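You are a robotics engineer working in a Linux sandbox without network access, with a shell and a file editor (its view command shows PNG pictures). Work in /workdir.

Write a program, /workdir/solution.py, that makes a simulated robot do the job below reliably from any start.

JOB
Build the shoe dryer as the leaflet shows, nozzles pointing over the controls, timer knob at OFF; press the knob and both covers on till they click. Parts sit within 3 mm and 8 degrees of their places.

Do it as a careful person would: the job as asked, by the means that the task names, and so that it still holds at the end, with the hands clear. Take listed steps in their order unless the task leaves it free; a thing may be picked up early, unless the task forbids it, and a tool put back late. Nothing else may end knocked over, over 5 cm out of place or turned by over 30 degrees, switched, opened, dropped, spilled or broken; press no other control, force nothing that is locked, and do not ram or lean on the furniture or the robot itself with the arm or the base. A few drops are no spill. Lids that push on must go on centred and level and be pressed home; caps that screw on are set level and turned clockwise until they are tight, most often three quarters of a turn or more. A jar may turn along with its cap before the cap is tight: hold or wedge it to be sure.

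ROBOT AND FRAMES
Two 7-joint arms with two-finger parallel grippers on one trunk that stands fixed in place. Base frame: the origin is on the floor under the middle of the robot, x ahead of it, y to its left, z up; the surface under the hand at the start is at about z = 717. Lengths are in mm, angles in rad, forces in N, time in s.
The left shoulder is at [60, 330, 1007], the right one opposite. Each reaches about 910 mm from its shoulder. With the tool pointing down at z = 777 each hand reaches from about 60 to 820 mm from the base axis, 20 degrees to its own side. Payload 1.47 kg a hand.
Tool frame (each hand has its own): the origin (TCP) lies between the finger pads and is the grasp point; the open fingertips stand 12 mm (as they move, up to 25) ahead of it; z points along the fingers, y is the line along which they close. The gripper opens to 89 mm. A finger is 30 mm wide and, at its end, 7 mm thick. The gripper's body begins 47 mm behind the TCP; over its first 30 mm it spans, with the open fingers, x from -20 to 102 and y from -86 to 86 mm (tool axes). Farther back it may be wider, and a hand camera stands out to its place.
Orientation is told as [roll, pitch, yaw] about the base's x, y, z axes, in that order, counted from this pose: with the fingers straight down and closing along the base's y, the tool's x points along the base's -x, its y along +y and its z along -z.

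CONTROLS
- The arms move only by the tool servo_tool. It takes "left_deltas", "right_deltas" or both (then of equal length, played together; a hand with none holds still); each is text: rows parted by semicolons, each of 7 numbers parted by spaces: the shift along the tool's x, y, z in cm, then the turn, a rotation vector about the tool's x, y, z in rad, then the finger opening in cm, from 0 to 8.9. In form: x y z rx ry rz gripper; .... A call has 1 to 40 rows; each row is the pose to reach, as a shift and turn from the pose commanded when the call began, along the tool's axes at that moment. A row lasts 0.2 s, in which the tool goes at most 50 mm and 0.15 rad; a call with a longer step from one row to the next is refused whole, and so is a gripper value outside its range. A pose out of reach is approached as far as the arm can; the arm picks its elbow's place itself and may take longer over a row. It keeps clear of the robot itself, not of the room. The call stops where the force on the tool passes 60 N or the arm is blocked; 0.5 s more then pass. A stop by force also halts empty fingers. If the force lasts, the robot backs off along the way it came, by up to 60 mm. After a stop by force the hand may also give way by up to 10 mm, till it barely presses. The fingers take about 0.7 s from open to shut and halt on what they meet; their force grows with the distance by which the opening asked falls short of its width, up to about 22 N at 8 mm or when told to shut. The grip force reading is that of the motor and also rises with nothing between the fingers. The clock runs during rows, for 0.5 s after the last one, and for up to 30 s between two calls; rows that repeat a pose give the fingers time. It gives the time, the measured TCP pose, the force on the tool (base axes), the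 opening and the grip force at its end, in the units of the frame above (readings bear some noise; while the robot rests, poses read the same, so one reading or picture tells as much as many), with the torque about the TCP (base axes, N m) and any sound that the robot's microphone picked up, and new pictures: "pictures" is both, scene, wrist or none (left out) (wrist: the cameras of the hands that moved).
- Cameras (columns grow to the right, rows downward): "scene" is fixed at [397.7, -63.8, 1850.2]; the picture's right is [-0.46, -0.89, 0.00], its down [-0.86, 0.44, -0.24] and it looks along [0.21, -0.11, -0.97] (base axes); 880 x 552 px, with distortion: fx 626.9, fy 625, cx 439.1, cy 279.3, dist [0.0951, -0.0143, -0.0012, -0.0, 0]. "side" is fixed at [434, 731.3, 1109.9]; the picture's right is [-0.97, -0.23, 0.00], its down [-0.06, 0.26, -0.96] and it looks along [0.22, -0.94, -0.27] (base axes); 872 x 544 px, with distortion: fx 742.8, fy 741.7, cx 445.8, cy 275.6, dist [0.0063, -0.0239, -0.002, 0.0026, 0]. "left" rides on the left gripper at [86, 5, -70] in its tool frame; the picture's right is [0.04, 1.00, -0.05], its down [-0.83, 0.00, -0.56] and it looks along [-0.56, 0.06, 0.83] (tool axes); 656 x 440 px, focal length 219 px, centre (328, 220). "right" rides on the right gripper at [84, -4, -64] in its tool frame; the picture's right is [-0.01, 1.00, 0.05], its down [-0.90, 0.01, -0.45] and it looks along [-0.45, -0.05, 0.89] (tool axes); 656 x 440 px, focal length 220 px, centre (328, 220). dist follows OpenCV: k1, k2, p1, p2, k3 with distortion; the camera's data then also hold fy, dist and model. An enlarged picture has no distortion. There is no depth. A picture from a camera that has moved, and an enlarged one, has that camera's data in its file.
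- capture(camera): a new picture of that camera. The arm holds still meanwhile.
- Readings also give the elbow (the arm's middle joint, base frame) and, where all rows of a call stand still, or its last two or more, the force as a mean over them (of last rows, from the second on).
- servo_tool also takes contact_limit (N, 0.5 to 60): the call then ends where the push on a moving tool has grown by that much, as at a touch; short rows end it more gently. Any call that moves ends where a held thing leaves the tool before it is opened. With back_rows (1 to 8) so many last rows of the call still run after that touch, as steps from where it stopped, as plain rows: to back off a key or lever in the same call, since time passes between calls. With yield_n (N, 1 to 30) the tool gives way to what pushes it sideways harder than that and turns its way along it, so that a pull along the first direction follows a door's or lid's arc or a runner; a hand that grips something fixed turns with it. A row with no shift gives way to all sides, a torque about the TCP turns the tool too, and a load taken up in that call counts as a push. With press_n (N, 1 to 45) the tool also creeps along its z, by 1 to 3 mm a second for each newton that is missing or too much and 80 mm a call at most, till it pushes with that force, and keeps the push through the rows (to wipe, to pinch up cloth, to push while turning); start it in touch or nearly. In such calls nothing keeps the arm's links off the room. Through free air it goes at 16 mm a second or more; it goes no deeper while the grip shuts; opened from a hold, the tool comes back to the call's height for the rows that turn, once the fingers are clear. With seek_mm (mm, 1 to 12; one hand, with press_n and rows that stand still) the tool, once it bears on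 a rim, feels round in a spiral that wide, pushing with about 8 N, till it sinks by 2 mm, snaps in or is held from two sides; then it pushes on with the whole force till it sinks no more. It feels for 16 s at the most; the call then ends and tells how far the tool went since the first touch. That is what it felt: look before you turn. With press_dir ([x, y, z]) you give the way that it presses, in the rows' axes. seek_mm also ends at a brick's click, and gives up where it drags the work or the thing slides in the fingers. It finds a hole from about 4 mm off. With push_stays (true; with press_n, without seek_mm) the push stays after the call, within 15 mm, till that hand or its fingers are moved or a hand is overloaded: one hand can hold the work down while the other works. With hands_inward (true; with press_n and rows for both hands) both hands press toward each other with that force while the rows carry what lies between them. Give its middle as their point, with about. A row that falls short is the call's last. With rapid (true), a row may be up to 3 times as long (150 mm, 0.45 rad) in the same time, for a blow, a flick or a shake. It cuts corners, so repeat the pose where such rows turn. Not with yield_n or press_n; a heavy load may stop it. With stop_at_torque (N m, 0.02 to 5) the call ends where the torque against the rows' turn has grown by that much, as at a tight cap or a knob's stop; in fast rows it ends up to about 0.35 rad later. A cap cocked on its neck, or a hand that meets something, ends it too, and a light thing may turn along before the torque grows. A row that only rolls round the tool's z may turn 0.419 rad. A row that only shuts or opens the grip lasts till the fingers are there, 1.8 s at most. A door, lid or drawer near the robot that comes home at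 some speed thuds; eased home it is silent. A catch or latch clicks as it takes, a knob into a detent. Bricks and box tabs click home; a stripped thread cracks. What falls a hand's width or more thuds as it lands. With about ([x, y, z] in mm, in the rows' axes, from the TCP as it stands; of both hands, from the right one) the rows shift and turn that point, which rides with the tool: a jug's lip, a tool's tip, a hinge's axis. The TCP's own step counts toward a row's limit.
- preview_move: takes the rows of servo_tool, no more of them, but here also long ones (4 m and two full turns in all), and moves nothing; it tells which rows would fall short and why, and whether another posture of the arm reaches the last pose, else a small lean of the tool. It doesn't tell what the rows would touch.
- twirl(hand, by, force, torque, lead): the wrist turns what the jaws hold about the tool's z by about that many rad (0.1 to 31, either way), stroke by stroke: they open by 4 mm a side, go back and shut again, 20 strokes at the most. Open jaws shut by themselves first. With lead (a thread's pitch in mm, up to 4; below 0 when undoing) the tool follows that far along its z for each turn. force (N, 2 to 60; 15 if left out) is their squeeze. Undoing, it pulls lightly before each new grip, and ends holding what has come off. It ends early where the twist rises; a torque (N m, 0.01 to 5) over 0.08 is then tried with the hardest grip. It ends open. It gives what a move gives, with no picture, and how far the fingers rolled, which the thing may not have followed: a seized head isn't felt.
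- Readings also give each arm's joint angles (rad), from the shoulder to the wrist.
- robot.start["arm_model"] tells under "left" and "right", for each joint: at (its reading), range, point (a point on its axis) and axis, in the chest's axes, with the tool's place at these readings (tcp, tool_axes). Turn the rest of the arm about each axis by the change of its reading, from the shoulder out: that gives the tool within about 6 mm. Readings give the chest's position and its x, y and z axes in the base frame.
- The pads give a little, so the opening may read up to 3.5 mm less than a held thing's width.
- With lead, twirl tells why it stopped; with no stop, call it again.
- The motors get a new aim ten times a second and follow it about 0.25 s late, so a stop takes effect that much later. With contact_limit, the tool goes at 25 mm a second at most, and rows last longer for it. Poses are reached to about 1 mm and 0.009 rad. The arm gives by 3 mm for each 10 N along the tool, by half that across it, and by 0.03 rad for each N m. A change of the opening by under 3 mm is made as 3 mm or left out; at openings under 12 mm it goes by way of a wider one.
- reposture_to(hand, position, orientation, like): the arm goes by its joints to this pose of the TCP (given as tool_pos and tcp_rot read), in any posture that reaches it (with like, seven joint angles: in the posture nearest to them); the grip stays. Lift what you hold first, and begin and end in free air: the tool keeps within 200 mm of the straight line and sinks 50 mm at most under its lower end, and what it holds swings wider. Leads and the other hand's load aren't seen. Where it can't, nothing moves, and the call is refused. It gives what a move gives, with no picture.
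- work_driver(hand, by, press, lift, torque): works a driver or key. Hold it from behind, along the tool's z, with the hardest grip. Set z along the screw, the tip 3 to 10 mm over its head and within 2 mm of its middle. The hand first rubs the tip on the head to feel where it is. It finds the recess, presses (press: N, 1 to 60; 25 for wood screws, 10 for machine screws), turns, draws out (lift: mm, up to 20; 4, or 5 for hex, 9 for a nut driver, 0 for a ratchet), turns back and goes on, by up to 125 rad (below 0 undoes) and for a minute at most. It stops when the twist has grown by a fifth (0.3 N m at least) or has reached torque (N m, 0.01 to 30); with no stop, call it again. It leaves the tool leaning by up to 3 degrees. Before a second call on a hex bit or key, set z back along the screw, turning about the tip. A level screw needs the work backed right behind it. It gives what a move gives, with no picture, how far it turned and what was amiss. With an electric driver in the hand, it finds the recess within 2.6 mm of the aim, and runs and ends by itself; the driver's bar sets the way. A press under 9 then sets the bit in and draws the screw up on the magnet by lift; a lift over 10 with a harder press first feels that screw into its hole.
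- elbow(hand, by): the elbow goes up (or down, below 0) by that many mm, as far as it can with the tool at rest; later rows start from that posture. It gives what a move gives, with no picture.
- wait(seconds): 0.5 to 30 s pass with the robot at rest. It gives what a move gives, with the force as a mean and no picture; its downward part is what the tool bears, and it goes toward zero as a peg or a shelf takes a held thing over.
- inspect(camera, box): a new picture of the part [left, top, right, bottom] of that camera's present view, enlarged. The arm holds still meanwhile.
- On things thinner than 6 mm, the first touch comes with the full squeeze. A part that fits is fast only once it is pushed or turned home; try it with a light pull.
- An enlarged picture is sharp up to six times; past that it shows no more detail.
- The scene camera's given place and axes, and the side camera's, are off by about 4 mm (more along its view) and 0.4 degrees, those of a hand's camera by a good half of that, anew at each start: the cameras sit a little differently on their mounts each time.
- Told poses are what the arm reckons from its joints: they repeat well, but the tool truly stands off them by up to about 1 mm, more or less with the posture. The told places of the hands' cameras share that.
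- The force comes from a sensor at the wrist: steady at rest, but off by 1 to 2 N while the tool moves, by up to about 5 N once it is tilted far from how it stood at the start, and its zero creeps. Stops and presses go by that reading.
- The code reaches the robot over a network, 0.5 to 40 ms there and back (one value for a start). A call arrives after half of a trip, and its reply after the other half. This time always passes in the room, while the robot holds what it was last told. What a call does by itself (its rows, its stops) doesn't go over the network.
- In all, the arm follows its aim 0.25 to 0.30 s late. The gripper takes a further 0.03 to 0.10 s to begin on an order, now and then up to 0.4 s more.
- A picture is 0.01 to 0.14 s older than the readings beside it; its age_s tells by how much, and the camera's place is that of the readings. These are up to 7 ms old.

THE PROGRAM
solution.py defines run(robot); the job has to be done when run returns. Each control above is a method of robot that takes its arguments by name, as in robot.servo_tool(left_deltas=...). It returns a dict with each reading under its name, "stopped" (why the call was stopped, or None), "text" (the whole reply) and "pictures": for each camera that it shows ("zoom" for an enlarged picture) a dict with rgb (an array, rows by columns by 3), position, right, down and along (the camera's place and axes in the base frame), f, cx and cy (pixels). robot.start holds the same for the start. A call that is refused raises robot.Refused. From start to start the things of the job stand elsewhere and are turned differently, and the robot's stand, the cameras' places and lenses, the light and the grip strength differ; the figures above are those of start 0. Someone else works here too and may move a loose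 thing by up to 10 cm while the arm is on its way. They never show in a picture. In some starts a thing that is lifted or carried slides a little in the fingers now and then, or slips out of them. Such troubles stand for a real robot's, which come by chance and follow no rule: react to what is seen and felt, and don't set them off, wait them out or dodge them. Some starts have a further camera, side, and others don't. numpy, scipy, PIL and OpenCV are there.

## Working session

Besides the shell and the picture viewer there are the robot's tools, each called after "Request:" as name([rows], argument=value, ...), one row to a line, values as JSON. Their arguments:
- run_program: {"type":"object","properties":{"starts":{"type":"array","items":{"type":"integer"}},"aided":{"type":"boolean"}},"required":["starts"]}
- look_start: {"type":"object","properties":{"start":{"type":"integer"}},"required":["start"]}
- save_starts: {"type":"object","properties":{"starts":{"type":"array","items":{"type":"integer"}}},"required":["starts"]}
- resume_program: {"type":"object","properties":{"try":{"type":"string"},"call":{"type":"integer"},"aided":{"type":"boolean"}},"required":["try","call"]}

Start 0 reads:
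time: 0.0
left_tool_pos: [463.0, 7.3, 997.9]
left_tcp_rot: [0.0, -0.002, 0.0]
left_wrist_force: [0.0, 0.0, 0.0]
left_ft_torque: [0.0, 0.0, 0.0]
left_opening: 88.8
left_grasp_force: 0.0
left_joint angles: [0.443, 0.14, 0.248, 1.787, -0.038, 1.218, -2.44]
left_elbow: [137.1, 279.1, 1289.9]
right_tool_pos: [460.5, -445.5, 1008.0]
right_tcp_rot: [0.0, 0.002, 0.0]
right_wrist_force: [0.0, 0.0, 0.0]
right_ft_torque: [0.0, 0.0, 0.0]
right_opening: 88.8
right_grasp_force: 0.1
right_joint angles: [-1.204, -0.307, 0.827, 2.129, 0.237, 1.236, 2.66]
right_elbow: [75.9, -265.0, 1296.8]
chest position: [-0.0, -0.1, 1007.0]
chest axes: [[1.0, 0.0, 0.0], [0.0, 1.0, 0.0], [0.0, 0.0, 1.0]]
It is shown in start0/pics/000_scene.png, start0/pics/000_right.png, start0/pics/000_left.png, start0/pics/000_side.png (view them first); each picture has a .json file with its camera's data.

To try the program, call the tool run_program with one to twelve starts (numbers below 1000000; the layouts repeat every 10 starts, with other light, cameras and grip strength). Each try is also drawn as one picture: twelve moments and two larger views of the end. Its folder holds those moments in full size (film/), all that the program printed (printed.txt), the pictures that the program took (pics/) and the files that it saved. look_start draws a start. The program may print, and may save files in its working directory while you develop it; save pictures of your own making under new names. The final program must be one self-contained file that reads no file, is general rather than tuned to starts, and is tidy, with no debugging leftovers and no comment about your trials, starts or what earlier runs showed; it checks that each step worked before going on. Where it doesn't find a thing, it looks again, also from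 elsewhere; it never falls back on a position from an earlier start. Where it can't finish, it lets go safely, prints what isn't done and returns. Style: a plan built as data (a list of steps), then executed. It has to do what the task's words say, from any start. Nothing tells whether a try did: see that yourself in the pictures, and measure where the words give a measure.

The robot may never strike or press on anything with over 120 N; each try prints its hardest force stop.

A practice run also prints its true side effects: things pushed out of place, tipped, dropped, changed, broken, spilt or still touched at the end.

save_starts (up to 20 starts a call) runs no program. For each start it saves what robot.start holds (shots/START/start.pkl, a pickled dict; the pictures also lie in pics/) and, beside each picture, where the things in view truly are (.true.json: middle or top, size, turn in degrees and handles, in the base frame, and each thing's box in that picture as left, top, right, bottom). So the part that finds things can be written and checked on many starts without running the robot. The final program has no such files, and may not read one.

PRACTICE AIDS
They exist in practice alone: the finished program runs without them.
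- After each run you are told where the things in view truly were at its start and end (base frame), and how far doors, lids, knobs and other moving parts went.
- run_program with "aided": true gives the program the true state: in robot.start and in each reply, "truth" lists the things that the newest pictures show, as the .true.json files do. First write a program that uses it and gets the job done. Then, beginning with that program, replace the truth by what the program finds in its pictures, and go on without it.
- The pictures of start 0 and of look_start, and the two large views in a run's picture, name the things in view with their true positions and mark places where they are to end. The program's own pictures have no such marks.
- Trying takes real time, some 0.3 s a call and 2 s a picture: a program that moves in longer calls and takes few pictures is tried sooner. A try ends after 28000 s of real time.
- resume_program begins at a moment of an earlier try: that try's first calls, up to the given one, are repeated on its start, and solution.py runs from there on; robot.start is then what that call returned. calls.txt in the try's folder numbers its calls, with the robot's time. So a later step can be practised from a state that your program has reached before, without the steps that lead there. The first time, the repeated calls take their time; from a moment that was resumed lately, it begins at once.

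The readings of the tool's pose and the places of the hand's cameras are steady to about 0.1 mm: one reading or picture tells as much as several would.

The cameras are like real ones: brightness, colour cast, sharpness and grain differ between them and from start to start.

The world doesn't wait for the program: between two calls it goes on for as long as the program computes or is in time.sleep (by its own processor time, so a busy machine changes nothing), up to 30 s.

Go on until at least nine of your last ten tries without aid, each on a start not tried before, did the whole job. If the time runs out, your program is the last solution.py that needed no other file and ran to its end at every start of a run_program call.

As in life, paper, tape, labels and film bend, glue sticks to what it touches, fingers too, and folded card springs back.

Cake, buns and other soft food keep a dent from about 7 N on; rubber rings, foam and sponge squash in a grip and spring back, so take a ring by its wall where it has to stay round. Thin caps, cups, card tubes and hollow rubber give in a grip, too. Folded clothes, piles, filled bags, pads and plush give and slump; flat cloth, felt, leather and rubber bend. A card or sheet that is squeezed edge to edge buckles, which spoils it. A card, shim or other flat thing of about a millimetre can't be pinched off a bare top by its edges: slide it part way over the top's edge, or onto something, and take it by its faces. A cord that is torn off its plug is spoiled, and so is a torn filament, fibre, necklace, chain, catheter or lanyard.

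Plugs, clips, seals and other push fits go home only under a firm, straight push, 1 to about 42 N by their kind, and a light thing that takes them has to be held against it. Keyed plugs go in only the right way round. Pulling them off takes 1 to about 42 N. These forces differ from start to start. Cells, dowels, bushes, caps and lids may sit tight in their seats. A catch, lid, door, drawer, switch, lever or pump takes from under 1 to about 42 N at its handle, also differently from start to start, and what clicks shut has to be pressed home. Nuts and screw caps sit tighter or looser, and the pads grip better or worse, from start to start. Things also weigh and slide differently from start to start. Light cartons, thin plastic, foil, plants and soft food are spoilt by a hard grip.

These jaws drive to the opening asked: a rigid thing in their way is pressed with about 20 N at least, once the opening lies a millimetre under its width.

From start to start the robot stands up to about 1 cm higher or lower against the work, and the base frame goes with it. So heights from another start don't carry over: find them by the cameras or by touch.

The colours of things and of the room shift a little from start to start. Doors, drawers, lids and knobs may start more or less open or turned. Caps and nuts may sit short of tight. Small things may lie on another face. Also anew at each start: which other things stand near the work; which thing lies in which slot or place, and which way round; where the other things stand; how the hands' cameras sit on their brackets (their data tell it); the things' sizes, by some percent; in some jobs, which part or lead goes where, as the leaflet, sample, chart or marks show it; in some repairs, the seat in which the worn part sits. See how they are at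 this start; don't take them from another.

```bash
cd /workdir; ls -laR . | head -50; cat start0/pics/*.json; nproc; python3 -c "import cv2, scipy, numpy; print(cv2.__version__, scipy.__version__, numpy.__version__)"; python3 --version
```

```text
.:
total 16
drwxr-xr-x  4 agent agent 4096 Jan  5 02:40 .
drwxr-xr-x 22 root  root  4096 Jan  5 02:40 ..
drwxr-xr-x  2 agent agent 4096 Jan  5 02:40 pics
drwxr-xr-x  3 agent agent 4096 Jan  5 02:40 start0

./pics:
total 8
drwxr-xr-x 2 agent agent 4096 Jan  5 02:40 .
drwxr-xr-x 4 agent agent 4096 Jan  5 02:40 ..

./start0:
total 12
drwxr-xr-x 3 agent agent 4096 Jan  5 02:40 .
drwxr-xr-x 4 agent agent 4096 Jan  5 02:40 ..
drwxr-xr-x 2 agent agent 4096 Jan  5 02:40 pics

./start0/pics:
total 2124
drwxr-xr-x 2 agent agent   4096 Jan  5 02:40 .
drwxr-xr-x 3 agent agent   4096 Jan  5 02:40 ..
-rw-r--r-- 1 agent agent    195 Jan  1  1970 000_left.json
-rw-r--r-- 1 agent agent 393124 Jan  1  1970 000_left.png
-rw-r--r-- 1 agent agent    196 Jan  1  1970 000_right.json
-rw-r--r-- 1 agent agent 436680 Jan  1  1970 000_right.png
-rw-r--r-- 1 agent agent    273 Jan  1  1970 000_scene.json
-rw-r--r-- 1 agent agent 746705 Jan  1  1970 000_scene.png
-rw-r--r-- 1 agent agent    274 Jan  1  1970 000_side.json
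-rw-r--r-- 1 agent agent 565702 Jan  1  1970 000_side.png
{"position": [376.2, 11.1, 1067.3], "right": [-0.0339, 0.9984, 0.0458], "down": [0.8302, 0.0026, 0.5574], "along": [0.5564, 0.0569, -0.8289], "f": 218.7, "cx": 328.0, "cy": 220.0, "age_s": 0.021}{"position": [377.1, -449.5, 1071.4], "right": [0.0117, 0.9988, -0.0475], "down": [0.896, 0.0106, 0.4441], "along": [0.444, -0.0477, -0.8948], "f": 219.7, "cx": 328.0, "cy": 220.0, "age_s": 0.038}{"position": [397.7, -63.8, 1850.2], "right": [-0.457, -0.8895, 0.0], "down": [-0.8645, 0.4442, -0.2352], "along": [0.2092, -0.1075, -0.9719], "f": 626.9, "cx": 439.1, "cy": 279.3, "fy": 625.0, "dist": [0.0951, -0.0143, -0.0012, -0.0, 0], "model": "radial", "age_s": 0.075}{"position": [434.0, 731.3, 1109.9], "right": [-0.973, -0.2307, 0.0], "down": [-0.0623, 0.2628, -0.9628], "along": [0.2221, -0.9369, -0.2701], "f": 742.8, "cx": 445.8, "cy": 275.6, "fy": 741.7, "dist": [0.0063, -0.0239, -0.002, 0.0026, 0], "model": "radial", "age_s": 0.102}2
4.12.0 1.16.1 2.3.5
Python 3.13.15
```

View /workdir/start0/pics/000_scene.png

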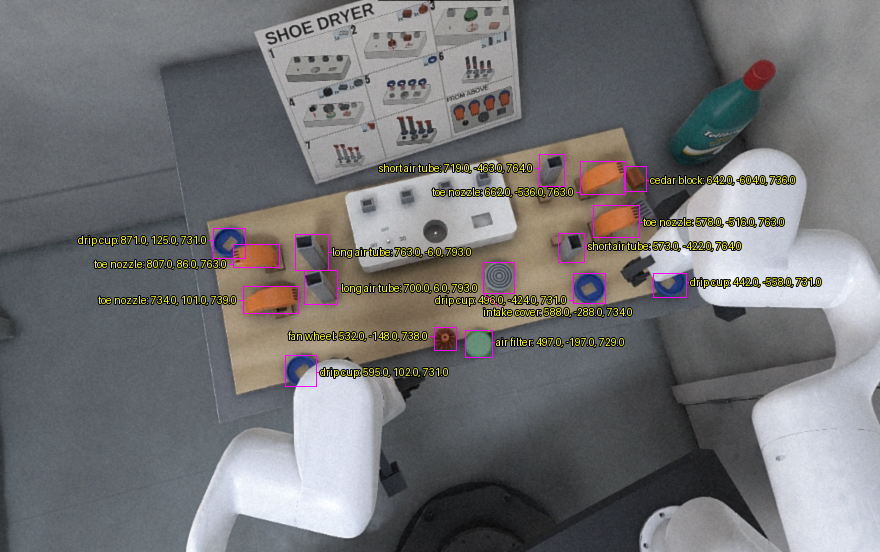

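View /workdir/start0/pics/000_right.png

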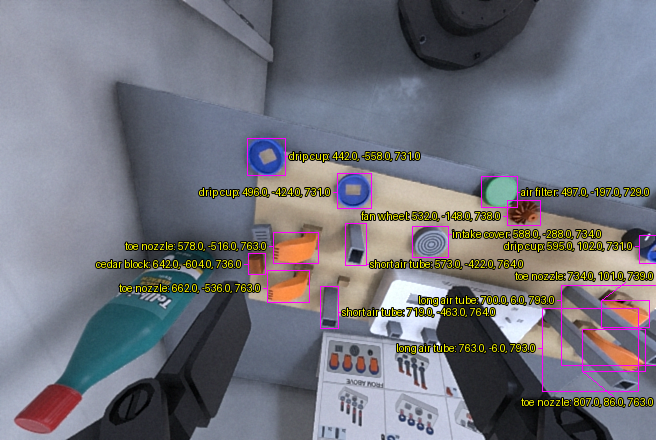

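View /workdir/start0/pics/000_left.png

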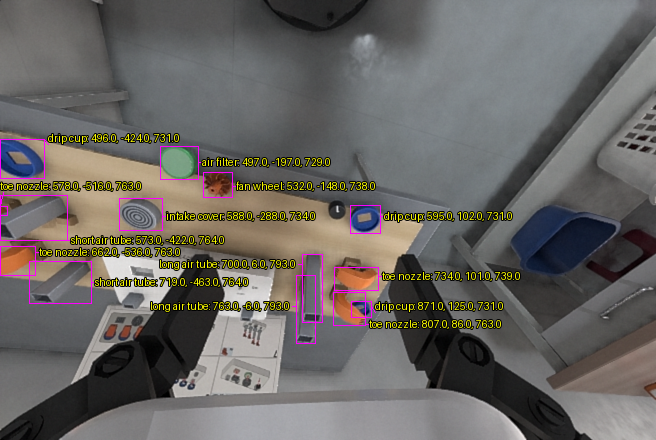

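View /workdir/start0/pics/000_side.png

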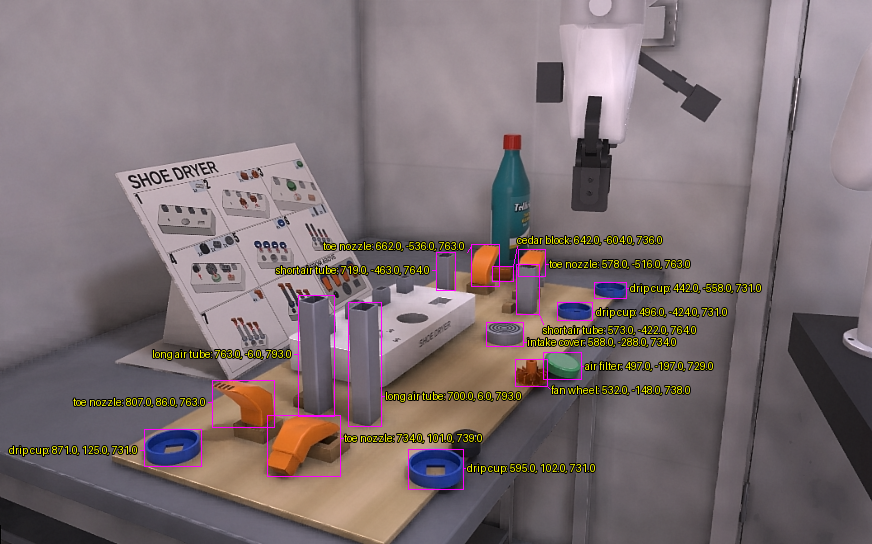

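Request:
save_starts(starts=[0,1,2,3,4,5,6,7,8,9,10,11,12,13,14,15,16,17,18,19])

```text
shots/0: start.pkl, pics/000_scene.true.json, pics/000_right.true.json, pics/000_left.true.json, pics/000_side.true.json
shots/1: start.pkl, pics/000_scene.true.json, pics/000_right.true.json, pics/000_left.true.json, pics/000_side.true.json
shots/2: start.pkl, pics/000_scene.true.json, pics/000_right.true.json, pics/000_left.true.json, pics/000_side.true.json
shots/3: start.pkl, pics/000_scene.true.json, pics/000_right.true.json, pics/000_left.true.json, pics/000_side.true.json
shots/4: start.pkl, pics/000_scene.true.json, pics/000_right.true.json, pics/000_left.true.json, pics/000_side.true.json
shots/5: start.pkl, pics/000_scene.true.json, pics/000_right.true.json, pics/000_left.true.json, pics/000_side.true.json
shots/6: start.pkl, pics/000_scene.true.json, pics/000_right.true.json, pics/000_left.true.json, pics/000_side.true.json
shots/7: start.pkl, pics/000_scene.true.json, pics/000_right.true.json, pics/000_left.true.json, pics/000_side.true.json
shots/8: start.pkl, pics/000_scene.true.json, pics/000_right.true.json, pics/000_left.true.json, pics/000_side.true.json
shots/9: start.pkl, pics/000_scene.true.json, pics/000_right.true.json, pics/000_left.true.json, pics/000_side.true.json
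shots/10: start.pkl, pics/000_scene.true.json, pics/000_right.true.json, pics/000_left.true.json, pics/000_side.true.json
shots/11: start.pkl, pics/000_scene.true.json, pics/000_right.true.json, pics/000_left.true.json, pics/000_side.true.json
shots/12: start.pkl, pics/000_scene.true.json, pics/000_right.true.json, pics/000_left.true.json, pics/000_side.true.json
shots/13: start.pkl, pics/000_scene.true.json, pics/000_right.true.json, pics/000_left.true.json, pics/000_side.true.json
shots/14: start.pkl, pics/000_scene.true.json, pics/000_right.true.json, pics/000_left.true.json, pics/000_side.true.json
shots/15: start.pkl, pics/000_scene.true.json, pics/000_right.true.json, pics/000_left.true.json, pics/000_side.true.json
shots/16: start.pkl, pics/000_scene.true.json, pics/000_right.true.json, pics/000_left.true.json, pics/000_side.true.json
shots/17: start.pkl, pics/000_scene.true.json, pics/000_right.true.json, pics/000_left.true.json, pics/000_side.true.json
shots/18: start.pkl, pics/000_scene.true.json, pics/000_right.true.json, pics/000_left.true.json, pics/000_side.true.json
shots/19: start.pkl, pics/000_scene.true.json, pics/000_right.true.json, pics/000_left.true.json, pics/000_side.true.json
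```

```bash
cd /workdir; ls shots/0 shots/0/pics; cat shots/0/pics/000_scene.true.json; echo; python3 -c "
import pickle
d=pickle.load(open('shots/0/start.pkl','rb'))
for k,v in d.items():
    if k=='pictures':
        for c,p in v.items(): print(c,{a:(b if a!='rgb' else b.shape) for a,b in p.items()})
    else: print(k,v)
"
```

```text
shots/0:
pics
start.pkl

shots/0/pics:
000_left.json
000_left.png
000_left.true.json
000_right.json
000_right.png
000_right.true.json
000_scene.json
000_scene.png
000_scene.true.json
000_side.json
000_side.png
000_side.true.json
{"time_s": 0.0, "things": [{"name": "fan wheel", "centre": [532.0, -148.0, 738.0], "size": [41.0, 41.0, 26.0], "yaw": 60.0, "tilt": 0, "foot_top_z": [725.0, 751.0], "box": [434, 327, 456, 350]}, {"name": "air filter", "centre": [497.0, -197.0, 729.0], "size": [48.0, 48.0, 14.0], "yaw": 158.0, "tilt": 14, "foot_top_z": [715.0, 742.0], "box": [465, 330, 492, 357]}, {"name": "cedar block", "centre": [642.0, -604.0, 736.0], "size": [35.0, 23.0, 22.0], "yaw": -1.0, "tilt": 0, "foot_top_z": [725.0, 747.0], "box": [624, 166, 646, 191]}, {"name": "drip cup", "centre": [871.0, 125.0, 731.0], "size": [54.0, 54.0, 13.0], "yaw": -64.0, "tilt": 0, "foot_top_z": [725.0, 738.0], "box": [213, 228, 245, 258]}, {"name": "long air tube", "centre": [763.0, -6.0, 793.0], "size": [29.0, 23.0, 135.0], "yaw": 73.0, "tilt": 0, "foot_top_z": [725.0, 860.0], "box": [295, 234, 328, 270]}, {"name": "toe nozzle", "centre": [807.0, 86.0, 763.0], "size": [39.0, 62.0, 75.0], "yaw": 167.0, "tilt": 1, "foot_top_z": [724.0, 801.0], "box": [233, 244, 279, 267]}, {"name": "drip cup", "centre": [595.0, 102.0, 731.0], "size": [54.0, 54.0, 13.0], "yaw": 103.0, "tilt": 0, "foot_top_z": [725.0, 738.0], "box": [285, 355, 316, 386]}, {"name": "long air tube",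 "centre": [700.0, 6.0, 793.0], "size": [29.0, 23.0, 135.0], "yaw": 81.0, "tilt": 0, "foot_top_z": [725.0, 860.0], "box": [304, 270, 337, 304]}, {"name": "toe nozzle", "centre": [734.0, 101.0, 739.0], "size": [39.0, 62.0, 75.0], "yaw": -12.0, "tilt": 52, "foot_top_z": [691.0, 786.0], "box": [243, 286, 298, 313]}, {"name": "drip cup", "centre": [496.0, -424.0, 731.0], "size": [54.0, 54.0, 13.0], "yaw": -91.0, "tilt": 0, "foot_top_z": [725.0, 738.0], "box": [573, 273, 605, 303]}, {"name": "short air tube", "centre": [573.0, -422.0, 764.0], "size": [29.0, 23.0, 77.0], "yaw": -13.0, "tilt": 0, "foot_top_z": [725.0, 802.0], "box": [558, 233, 584, 262]}, {"name": "toe nozzle", "centre": [662.0, -536.0, 763.0], "size": [39.0, 62.0, 75.0], "yaw": -13.0, "tilt": 1, "foot_top_z": [724.0, 801.0], "box": [580, 161, 625, 194]}, {"name": "drip cup", "centre": [442.0, -558.0, 731.0], "size": [54.0, 54.0, 13.0], "yaw": 111.0, "tilt": 0, "foot_top_z": [725.0, 738.0], "box": [653, 273, 686, 297]}, {"name": "short air tube", "centre": [719.0, -463.0, 764.0], "size": [29.0, 23.0, 77.0], "yaw": -101.0, "tilt": 0, "foot_top_z": [725.0, 802.0], "box": [539, 154, 564, 186]}, {"name": "toe nozzle", "centre": [578.0, -516.0, 763.0], "size": [39.0, 62.0, 75.0], "yaw": -13.0, "tilt": 1, "foot_top_z": [724.0, 801.0], "box": [593, 205, 639, 237]}, {"name": "intake cover", "centre": [588.0, -288.0, 734.0], "size": [55.0, 55.0, 17.0], "yaw": -35.0, "tilt": 0, "foot_top_z": [725.0, 743.0], "box": [483, 262, 514, 293]}]}
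stopped None
text time: 0.0
left_tool_pos: [463.0, 7.3, 997.9]
left_tcp_rot: [0.0, -0.002, 0.0]
left_wrist_force: [0.0, 0.0, 0.0]
left_ft_torque: [0.0, 0.0, 0.0]
left_opening: 88.8
left_grasp_force: 0.0
left_joint angles: [0.443, 0.14, 0.248, 1.787, -0.038, 1.218, -2.44]
left_elbow: [137.1, 279.1, 1289.9]
right_tool_pos: [460.5, -445.5, 1008.0]
right_tcp_rot: [0.0, 0.002, 0.0]
right_wrist_force: [0.0, 0.0, 0.0]
right_ft_torque: [0.0, 0.0, 0.0]
right_opening: 88.8
right_grasp_force: 0.1
right_joint angles: [-1.204, -0.307, 0.827, 2.129, 0.237, 1.236, 2.66]
right_elbow: [75.9, -265.0, 1296.8]
chest position: [-0.0, -0.1, 1007.0]
chest axes: [[1.0, 0.0, 0.0], [0.0, 1.0, 0.0], [0.0, 0.0, 1.0]]
time 0.0
left_tool_pos [463.0, 7.3, 997.9]
left_tcp_rot [0.0, -0.002, 0.0]
left_wrist_force [0.0, 0.0, 0.0]
left_ft_torque [0.0, 0.0, 0.0]
left_opening 88.8
left_grasp_force 0.0
left_joint angles [0.443, 0.14, 0.248, 1.787, -0.038, 1.218, -2.44]
left_elbow [137.1, 279.1, 1289.9]
right_tool_pos [460.5, -445.5, 1008.0]
right_tcp_rot [0.0, 0.002, 0.0]
right_wrist_force [0.0, 0.0, 0.0]
right_ft_torque [0.0, 0.0, 0.0]
right_opening 88.8
right_grasp_force 0.1
right_joint angles [-1.204, -0.307, 0.827, 2.129, 0.237, 1.236, 2.66]
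right_elbow [75.9, -265.0, 1296.8]
chest position [-0.0, -0.1, 1007.0]
chest axes [[1.0, 0.0, 0.0], [0.0, 1.0, 0.0], [0.0, 0.0, 1.0]]
scene {'position': array([ 397.7,  -63.8, 1850.2]), 'right': array([-0.457 , -0.8895,  0.    ]), 'down': array([-0.8645,  0.4442, -0.2352]), 'along': array([ 0.2092, -0.1075, -0.9719]), 'f': 626.9, 'cx': 439.1, 'cy': 279.3, 'fy': 625.0, 'dist': array([ 0.0951, -0.0143, -0.0012, -0.    ,  0.    ]), 'model': 'radial', 'age_s': 0.075, 'rgb': (552, 880, 3)}
right {'position': array([ 377.1, -449.5, 1071.4]), 'right': array([ 0.0117,  0.9988, -0.0475]), 'down': array([0.896 , 0.0106, 0.4441]), 'along': array([ 0.444 , -0.0477, -0.8948]), 'f': 219.7, 'cx': 328.0, 'cy': 220.0, 'age_s': 0.038, 'rgb': (440, 656, 3)}
left {'position': array([ 376.2,   11.1, 1067.3]), 'right': array([-0.0339,  0.9984,  0.0458]), 'down': array([0.8302, 0.0026, 0.5574]), 'along': array([ 0.5564,  0.0569, -0.8289]), 'f': 218.7, 'cx': 328.0, 'cy': 220.0, 'age_s': 0.021, 'rgb': (440, 656, 3)}
side {'position': array([ 434. ,  731.3, 1109.9]), 'right': array([-0.973 , -0.2307,  0.    ]), 'down': array([-0.0623,  0.2628, -0.9628]), 'along': array([ 0.2221, -0.9369, -0.2701]), 'f': 742.8, 'cx': 445.8, 'cy': 275.6, 'fy': 741.7, 'dist': array([ 0.0063, -0.0239, -0.002 ,  0.0026,  0.    ]), 'model': 'radial', 'age_s': 0.102, 'rgb': (544, 872, 3)}
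arm_model {'left': {'at': [0.44366, 0.14015, 0.24836, 1.78739, -0.03752, 1.21754, -2.43962], 'range': [[-3.05433, 3.05433], [-2.02458, 2.05949], [-3.05433, 3.05433], [-0.05236, 3.15905], [-3.05433, 3.05433], [-1.65806, 3.10669], [-3.05433, 3.05433]], 'point': [[60.0, 330.0, 0.0], [60.0, 330.0, 0.0], [97.0, 312.4, 290.1], [136.9, 279.1, 283.0], [404.6, 56.4, 237.6], [404.6, 56.4, 237.6], [462.7, 7.3, 140.6]], 'axis': [[0.0, 0.0, -1.0], [0.4293, 0.9032, 0.0], [-0.1262, 0.06, -0.9902], [0.6359, 0.771, -0.0343], [-0.7165, 0.6064, 0.345], [0.6463, 0.7631, 0.0009], [-0.0013, -0.0001, 1.0]], 'slides': [False, False, False, False, False, False, False], 'tcp': [462.9, 7.3, -9.2], 'tool_axes': [[-1.0, 0.0008, -0.0013], [0.0008, 1.0, 0.0001], [0.0013, 0.0001, -1.0]]}, 'right': {'at': [-1.20498, -0.30753, 0.82694, 2.1286, 0.23789, 1.23517, 2.65918], 'range': [[-3.05433, 3.05433], [-2.02458, 2.05949], [-3.05433, 3.05433], [-0.05236, 3.15905], [-3.05433, 3.05433], [-1.65806, 3.10669], [-3.05433, 3.05433]], 'point': [[60.0, -330.0, 0.0], [60.0, -330.0, 0.0], [28.3, -247.2, 279.3], [76.5, -265.0, 290.0], [393.4, -410.3, 247.8], [393.4, -410.3, 247.8], [460.6, -445.5, 150.7]], 'axis': [[0.0, 0.0, 1.0], [0.9339, 0.3576, 0.0], [-0.1082, 0.2826, 0.9531], [0.3816, 0.8971, -0.2227], [0.8361, -0.4377, -0.3307], [0.4637, 0.886, -0.0003], [-0.0014, 0.0004, -1.0]], 'slides': [False, False, False, False, False, False, False], 'tcp': [460.4, -445.4, 0.9], 'tool_axes': [[-1.0, -0.0003, 0.0014], [-0.0003, 1.0, 0.0004], [-0.0014, 0.0004, -1.0]]}}
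```

```bash
cd /workdir; mkdir -p dev v; cat > dev/m.py <<'E'
import sys, cv2, numpy as np
def montage(ims, cols, out=None, scale=1.0):
    ims=[cv2.imread(i) if isinstance(i,str) else i for i in ims]
    ims=[cv2.resize(i,None,fx=scale,fy=scale,interpolation=cv2.INTER_AREA if scale<1 else cv2.INTER_CUBIC) if scale!=1 else i for i in ims]
    h=max(i.shape[0] for i in ims); w=max(i.shape[1] for i in ims)
    rows=(len(ims)+cols-1)//cols
    M=np.zeros((rows*h,cols*w,3),np.uint8)
    for k,i in enumerate(ims):
        if i.ndim==2: i=cv2.cvtColor(i,cv2.COLOR_GRAY2BGR)
        M[k//cols*h:k//cols*h+i.shape[0],k%cols*w:k%cols*w+i.shape[1]]=i
    if out: cv2.imwrite(out,M)
    return M
if __name__=='__main__':
    montage(sys.argv[4:],int(sys.argv[2]),sys.argv[1],float(sys.argv[3]))
E
python3 dev/m.py v/a.png 2 1 shots/{1,2,3,4}/pics/000_scene.png; python3 dev/m.py v/b.png 2 1 shots/{5,6,7,8,9,10}/pics/000_scene.png
python3 - <<'E'
import json,glob,pickle
for s in range(20):
    T={}
    for f in glob.glob(f'shots/{s}/pics/*.true.json'):
        for t in json.load(open(f))['things']:
            T[(t['name'],tuple(t.get('centre',t.get('top',[0]))))]=t
    d=pickle.load(open(f'shots/{s}/start.pkl','rb'))
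    print(s,d['left_tool_pos'],d['right_tool_pos'],d['pictures']['scene']['position'], len(T), [ (k[0],t['tilt']) for k,t in T.items() if t['tilt']>2])
    if s in (0,1,10,11):
        for k,t in sorted(T.items()): print('   ',{a:b for a,b in t.items() if a!='box'}.values())
E
```

```text
0 [463.0, 7.3, 997.9] [460.5, -445.5, 1008.0] [ 397.7  -63.8 1850.2] 16 [('air filter', 14), ('toe nozzle', 52)]
    dict_values(['air filter', [497.0, -197.0, 729.0], [48.0, 48.0, 14.0], 158.0, 14, [715.0, 742.0]])
    dict_values(['cedar block', [642.0, -604.0, 736.0], [35.0, 23.0, 22.0], -1.0, 0, [725.0, 747.0]])
    dict_values(['drip cup', [442.0, -558.0, 731.0], [54.0, 54.0, 13.0], 111.0, 0, [725.0, 738.0]])
    dict_values(['drip cup', [496.0, -424.0, 731.0], [54.0, 54.0, 13.0], -91.0, 0, [725.0, 738.0]])
    dict_values(['drip cup', [595.0, 102.0, 731.0], [54.0, 54.0, 13.0], 103.0, 0, [725.0, 738.0]])
    dict_values(['drip cup', [871.0, 125.0, 731.0], [54.0, 54.0, 13.0], -64.0, 0, [725.0, 738.0]])
    dict_values(['fan wheel', [532.0, -148.0, 738.0], [41.0, 41.0, 26.0], 60.0, 0, [725.0, 751.0]])
    dict_values(['intake cover', [588.0, -288.0, 734.0], [55.0, 55.0, 17.0], -35.0, 0, [725.0, 743.0]])
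    dict_values(['long air tube', [700.0, 6.0, 793.0], [29.0, 23.0, 135.0], 81.0, 0, [725.0, 860.0]])
    dict_values(['long air tube', [763.0, -6.0, 793.0], [29.0, 23.0, 135.0], 73.0, 0, [725.0, 860.0]])
    dict_values(['short air tube', [573.0, -422.0, 764.0], [29.0, 23.0, 77.0], -13.0, 0, [725.0, 802.0]])
    dict_values(['short air tube', [719.0, -463.0, 764.0], [29.0, 23.0, 77.0], -101.0, 0, [725.0, 802.0]])
    dict_values(['toe nozzle', [578.0, -516.0, 763.0], [39.0, 62.0, 75.0], -13.0, 1, [724.0, 801.0]])
    dict_values(['toe nozzle', [662.0, -536.0, 763.0], [39.0, 62.0, 75.0], -13.0, 1, [724.0, 801.0]])
    dict_values(['toe nozzle', [734.0, 101.0, 739.0], [39.0, 62.0, 75.0], -12.0, 52, [691.0, 786.0]])
    dict_values(['toe nozzle', [807.0, 86.0, 763.0], [39.0, 62.0, 75.0], 167.0, 1, [724.0, 801.0]])
1 [404.4, 225.2, 1102.4] [385.9, -69.1, 1065.3] [ 414.9  354.5 1786.6] 16 [('toe nozzle', 57), ('toe nozzle', 66), ('toe nozzle', 60)]
    dict_values(['air filter', [581.0, 22.0, 744.0], [48.0, 48.0, 14.0], -86.0, 0, [737.0, 751.0]])
    dict_values(['cedar block', [652.0, 138.0, 748.0], [34.0, 23.0, 22.0], -78.0, 0, [737.0, 759.0]])
    dict_values(['drip cup', [517.0, 415.0, 743.0], [53.0, 53.0, 12.0], 21.0, 0, [737.0, 749.0]])
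    dict_values(['drip cup', [564.0, 93.0, 743.0], [53.0, 53.0, 12.0], 126.0, 0, [737.0, 749.0]])
    dict_values(['drip cup', [614.0, -232.0, 743.0], [53.0, 53.0, 12.0], -69.0, 0, [737.0, 749.0]])
    dict_values(['drip cup', [661.0, -350.0, 735.0], [53.0, 53.0, 12.0], 27.0, 0, [729.0, 741.0]])
    dict_values(['fan wheel', [535.0, 204.0, 750.0], [40.0, 40.0, 26.0], 112.0, 0, [737.0, 763.0]])
    dict_values(['intake cover', [791.0, 345.0, 746.0], [54.0, 54.0, 17.0], 10.0, 0, [737.0, 754.0]])
    dict_values(['long air tube', [660.0, 271.0, 804.0], [29.0, 23.0, 133.0], 107.0, 0, [737.0, 870.0]])
    dict_values(['long air tube', [705.0, 297.0, 804.0], [29.0, 23.0, 133.0], 88.0, 0, [737.0, 870.0]])
    dict_values(['short air tube', [557.0, -42.0, 775.0], [29.0, 23.0, 76.0], -94.0, 0, [737.0, 813.0]])
    dict_values(['short air tube', [762.0, -255.0, 775.0], [29.0, 23.0, 76.0], 145.0, 0, [737.0, 813.0]])
    dict_values(['toe nozzle', [634.0, 394.0, 774.0], [38.0, 61.0, 74.0], -175.0, 1, [736.0, 812.0]])
    dict_values(['toe nozzle', [642.0, 456.0, 743.0], [38.0, 61.0, 74.0], -9.0, 57, [697.0, 788.0]])
    dict_values(['toe nozzle', [715.0, -182.0, 745.0], [38.0, 61.0, 74.0], -145.0, 60, [700.0, 790.0]])
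    dict_values(['toe nozzle', [853.0, -214.0, 741.0], [38.0, 61.0, 74.0], 76.0, 66, [699.0, 784.0]])
2 [419.3, 195.6, 1013.1] [436.7, -151.1, 1057.4] [ 407.8 -291.1 1766.4] 16 [('cedar block', 17), ('toe nozzle', 60), ('toe nozzle', 66), ('drip cup', 14), ('toe nozzle', 66), ('toe nozzle', 60)]
3 [442.2, 138.0, 1006.5] [414.3, -268.3, 1035.1] [ 318.8 -149.9 2198.9] 16 [('toe nozzle', 60), ('drip cup', 13), ('toe nozzle', 60), ('drip cup', 12), ('toe nozzle', 60), ('toe nozzle', 60)]
4 [389.7, 247.8, 1054.1] [423.4, -186.1, 1019.0] [ 325.2  103.3 1786.2] 16 [('air filter', 17), ('toe nozzle', 53), ('toe nozzle', 85), ('short air tube', 90), ('toe nozzle', 60), ('short air tube', 90), ('toe nozzle', 61)]
5 [448.1, 368.7, 1056.8] [502.0, -20.4, 988.5] [ 302.2 -110.9 2178.4] 16 [('fan wheel', 16), ('toe nozzle', 85), ('toe nozzle', 60), ('toe nozzle', 66), ('toe nozzle', 60)]
6 [357.3, 160.1, 1091.5] [410.5, -212.0, 1024.7] [ 386.5 -155.1 1810.6] 16 [('fan wheel', 13), ('air filter', 15), ('toe nozzle', 50), ('toe nozzle', 60), ('toe nozzle', 60), ('intake cover', 11)]
7 [553.4, 482.8, 972.4] [419.8, -501.0, 1086.0] [ 521.6   62.  2018. ] 16 [('drip cup', 14), ('toe nozzle', 60), ('toe nozzle', 60)]
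8 [435.2, 158.3, 1014.5] [441.7, -137.7, 1035.3] [ 763.4  -89.  1851.8] 16 [('drip cup', 14), ('toe nozzle', 85), ('drip cup', 12), ('toe nozzle', 50), ('toe nozzle', 66), ('intake cover', 12)]
9 [400.2, 232.9, 1050.9] [379.1, -99.0, 1079.2] [ 374.   383.6 1776.1] 16 [('air filter', 18), ('toe nozzle', 54), ('drip cup', 11), ('toe nozzle', 60), ('toe nozzle', 85)]
10 [459.3, 59.5, 1017.1] [430.1, -475.0, 1062.0] [ 432.3   66.  1828.3] 16 [('air filter', 14), ('toe nozzle', 52)]
    dict_values(['air filter', [497.0, -197.0, 728.0], [48.0, 48.0, 14.0], 158.0, 14, [715.0, 742.0]])
    dict_values(['cedar block', [642.0, -604.0, 736.0], [35.0, 23.0, 22.0], -1.0, 0, [725.0, 747.0]])
    dict_values(['drip cup', [442.0, -558.0, 731.0], [54.0, 54.0, 13.0], 112.0, 0, [725.0, 738.0]])
    dict_values(['drip cup', [496.0, -424.0, 731.0], [54.0, 54.0, 13.0], -91.0, 0, [725.0, 738.0]])
    dict_values(['drip cup', [595.0, 102.0, 731.0], [54.0, 54.0, 13.0], 103.0, 0, [725.0, 738.0]])
    dict_values(['drip cup', [871.0, 125.0, 731.0], [54.0, 54.0, 13.0], -64.0, 0, [725.0, 738.0]])
    dict_values(['fan wheel', [532.0, -148.0, 738.0], [41.0, 41.0, 26.0], 60.0, 0, [725.0, 751.0]])
    dict_values(['intake cover', [589.0, -287.0, 734.0], [55.0, 55.0, 17.0], -35.0, 0, [725.0, 743.0]])
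    dict_values(['long air tube', [700.0, 7.0, 793.0], [29.0, 23.0, 135.0], 81.0, 0, [725.0, 860.0]])
    dict_values(['long air tube', [763.0, -6.0, 793.0], [29.0, 23.0, 135.0], 73.0, 0, [725.0, 860.0]])
    dict_values(['short air tube', [573.0, -421.0, 764.0], [29.0, 23.0, 77.0], -13.0, 0, [725.0, 802.0]])
    dict_values(['short air tube', [719.0, -463.0, 764.0], [29.0, 23.0, 77.0], -101.0, 0, [725.0, 802.0]])
    dict_values(['toe nozzle', [578.0, -516.0, 763.0], [39.0, 62.0, 75.0], -13.0, 1, [724.0, 801.0]])
    dict_values(['toe nozzle', [662.0, -536.0, 763.0], [39.0, 62.0, 75.0], -13.0, 1, [724.0, 801.0]])
    dict_values(['toe nozzle', [735.0, 102.0, 739.0], [39.0, 62.0, 75.0], -12.0, 52, [691.0, 786.0]])
    dict_values(['toe nozzle', [807.0, 86.0, 763.0], [39.0, 62.0, 75.0], 167.0, 1, [724.0, 801.0]])
11 [441.9, 299.3, 1002.7] [440.4, -142.5, 995.0] [ 391.  -177.8 1798.9] 16 [('toe nozzle', 57), ('toe nozzle', 66), ('toe nozzle', 60)]
    dict_values(['air filter', [581.0, 22.0, 744.0], [48.0, 48.0, 14.0], -86.0, 0, [737.0, 751.0]])
    dict_values(['cedar block', [652.0, 138.0, 748.0], [34.0, 23.0, 22.0], -78.0, 0, [737.0, 759.0]])
    dict_values(['drip cup', [517.0, 415.0, 743.0], [53.0, 53.0, 12.0], 21.0, 0, [737.0, 749.0]])
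    dict_values(['drip cup', [564.0, 93.0, 743.0], [53.0, 53.0, 12.0], 126.0, 0, [737.0, 749.0]])
    dict_values(['drip cup', [614.0, -232.0, 743.0], [53.0, 53.0, 12.0], -69.0, 0, [737.0, 749.0]])
    dict_values(['drip cup', [661.0, -350.0, 735.0], [53.0, 53.0, 12.0], 27.0, 0, [729.0, 741.0]])
    dict_values(['fan wheel', [535.0, 204.0, 750.0], [40.0, 40.0, 26.0], 112.0, 0, [737.0, 763.0]])
    dict_values(['intake cover', [791.0, 345.0, 746.0], [54.0, 54.0, 17.0], 10.0, 0, [737.0, 754.0]])
    dict_values(['long air tube', [660.0, 271.0, 804.0], [29.0, 23.0, 133.0], 107.0, 0, [737.0, 870.0]])
    dict_values(['long air tube', [705.0, 297.0, 804.0], [29.0, 23.0, 133.0], 88.0, 0, [737.0, 870.0]])
    dict_values(['short air tube', [557.0, -42.0, 775.0], [29.0, 23.0, 76.0], -94.0, 0, [737.0, 813.0]])
    dict_values(['short air tube', [762.0, -255.0, 775.0], [29.0, 23.0, 76.0], 145.0, 0, [737.0, 813.0]])
    dict_values(['toe nozzle', [634.0, 394.0, 774.0], [38.0, 61.0, 74.0], -175.0, 1, [736.0, 812.0]])
    dict_values(['toe nozzle', [645.0, 454.0, 743.0], [38.0, 61.0, 74.0], -3.0, 57, [697.0, 788.0]])
    dict_values(['toe nozzle', [715.0, -194.0, 747.0], [38.0, 61.0, 74.0], -149.0, 60, [700.0, 794.0]])
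    dict_values(['toe nozzle', [869.0, -221.0, 741.0], [38.0, 61.0, 74.0], 72.0, 66, [699.0, 784.0]])
12 [506.3, 222.1, 992.9] [435.5, -156.7, 1067.8] [ 449.3 -255.  1807.6] 16 [('cedar block', 18), ('toe nozzle', 60), ('toe nozzle', 66), ('drip cup', 14), ('toe nozzle', 66), ('toe nozzle', 60)]
13 [453.8, 92.5, 1013.0] [478.8, -314.3, 1044.1] [ 424.2 -170.9 1863. ] 16 [('toe nozzle', 60), ('drip cup', 13), ('toe nozzle', 60), ('drip cup', 12), ('toe nozzle', 60), ('toe nozzle', 60)]
14 [423.0, 188.8, 1064.7] [447.1, -119.2, 1029.7] [ 439.2  -36.5 1838.2] 16 [('air filter', 17), ('toe nozzle', 53), ('toe nozzle', 61), ('short air tube', 90), ('toe nozzle', 60), ('short air tube', 90), ('toe nozzle', 53)]
15 [525.5, 407.2, 1058.9] [461.4, -34.8, 1043.4] [ 384.7   75.6 1860.4] 16 [('fan wheel', 16), ('toe nozzle', 85), ('toe nozzle', 60), ('toe nozzle', 66), ('toe nozzle', 61)]
16 [423.9, 184.2, 1077.0] [417.7, -199.6, 1035.7] [ 340.9 -160.8 1795. ] 16 [('fan wheel', 13), ('air filter', 15), ('toe nozzle', 50), ('toe nozzle', 60), ('toe nozzle', 60), ('intake cover', 11)]
17 [442.7, 447.6, 1063.1] [404.5, -408.0, 1050.3] [ 532.4  164.8 1985. ] 16 [('drip cup', 14), ('toe nozzle', 60), ('toe nozzle', 60)]
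18 [419.3, 196.2, 1085.8] [432.8, -164.1, 1037.3] [ 465.2  -75.6 1846.4] 16 [('drip cup', 14), ('toe nozzle', 85), ('drip cup', 12), ('toe nozzle', 50), ('toe nozzle', 66), ('intake cover', 12)]
19 [362.3, 288.4, 1085.2] [382.0, -85.2, 1077.3] [ 314.3 -209.5 2118.9] 16 [('air filter', 19), ('toe nozzle', 53), ('drip cup', 11), ('toe nozzle', 60), ('toe nozzle', 85)]
```

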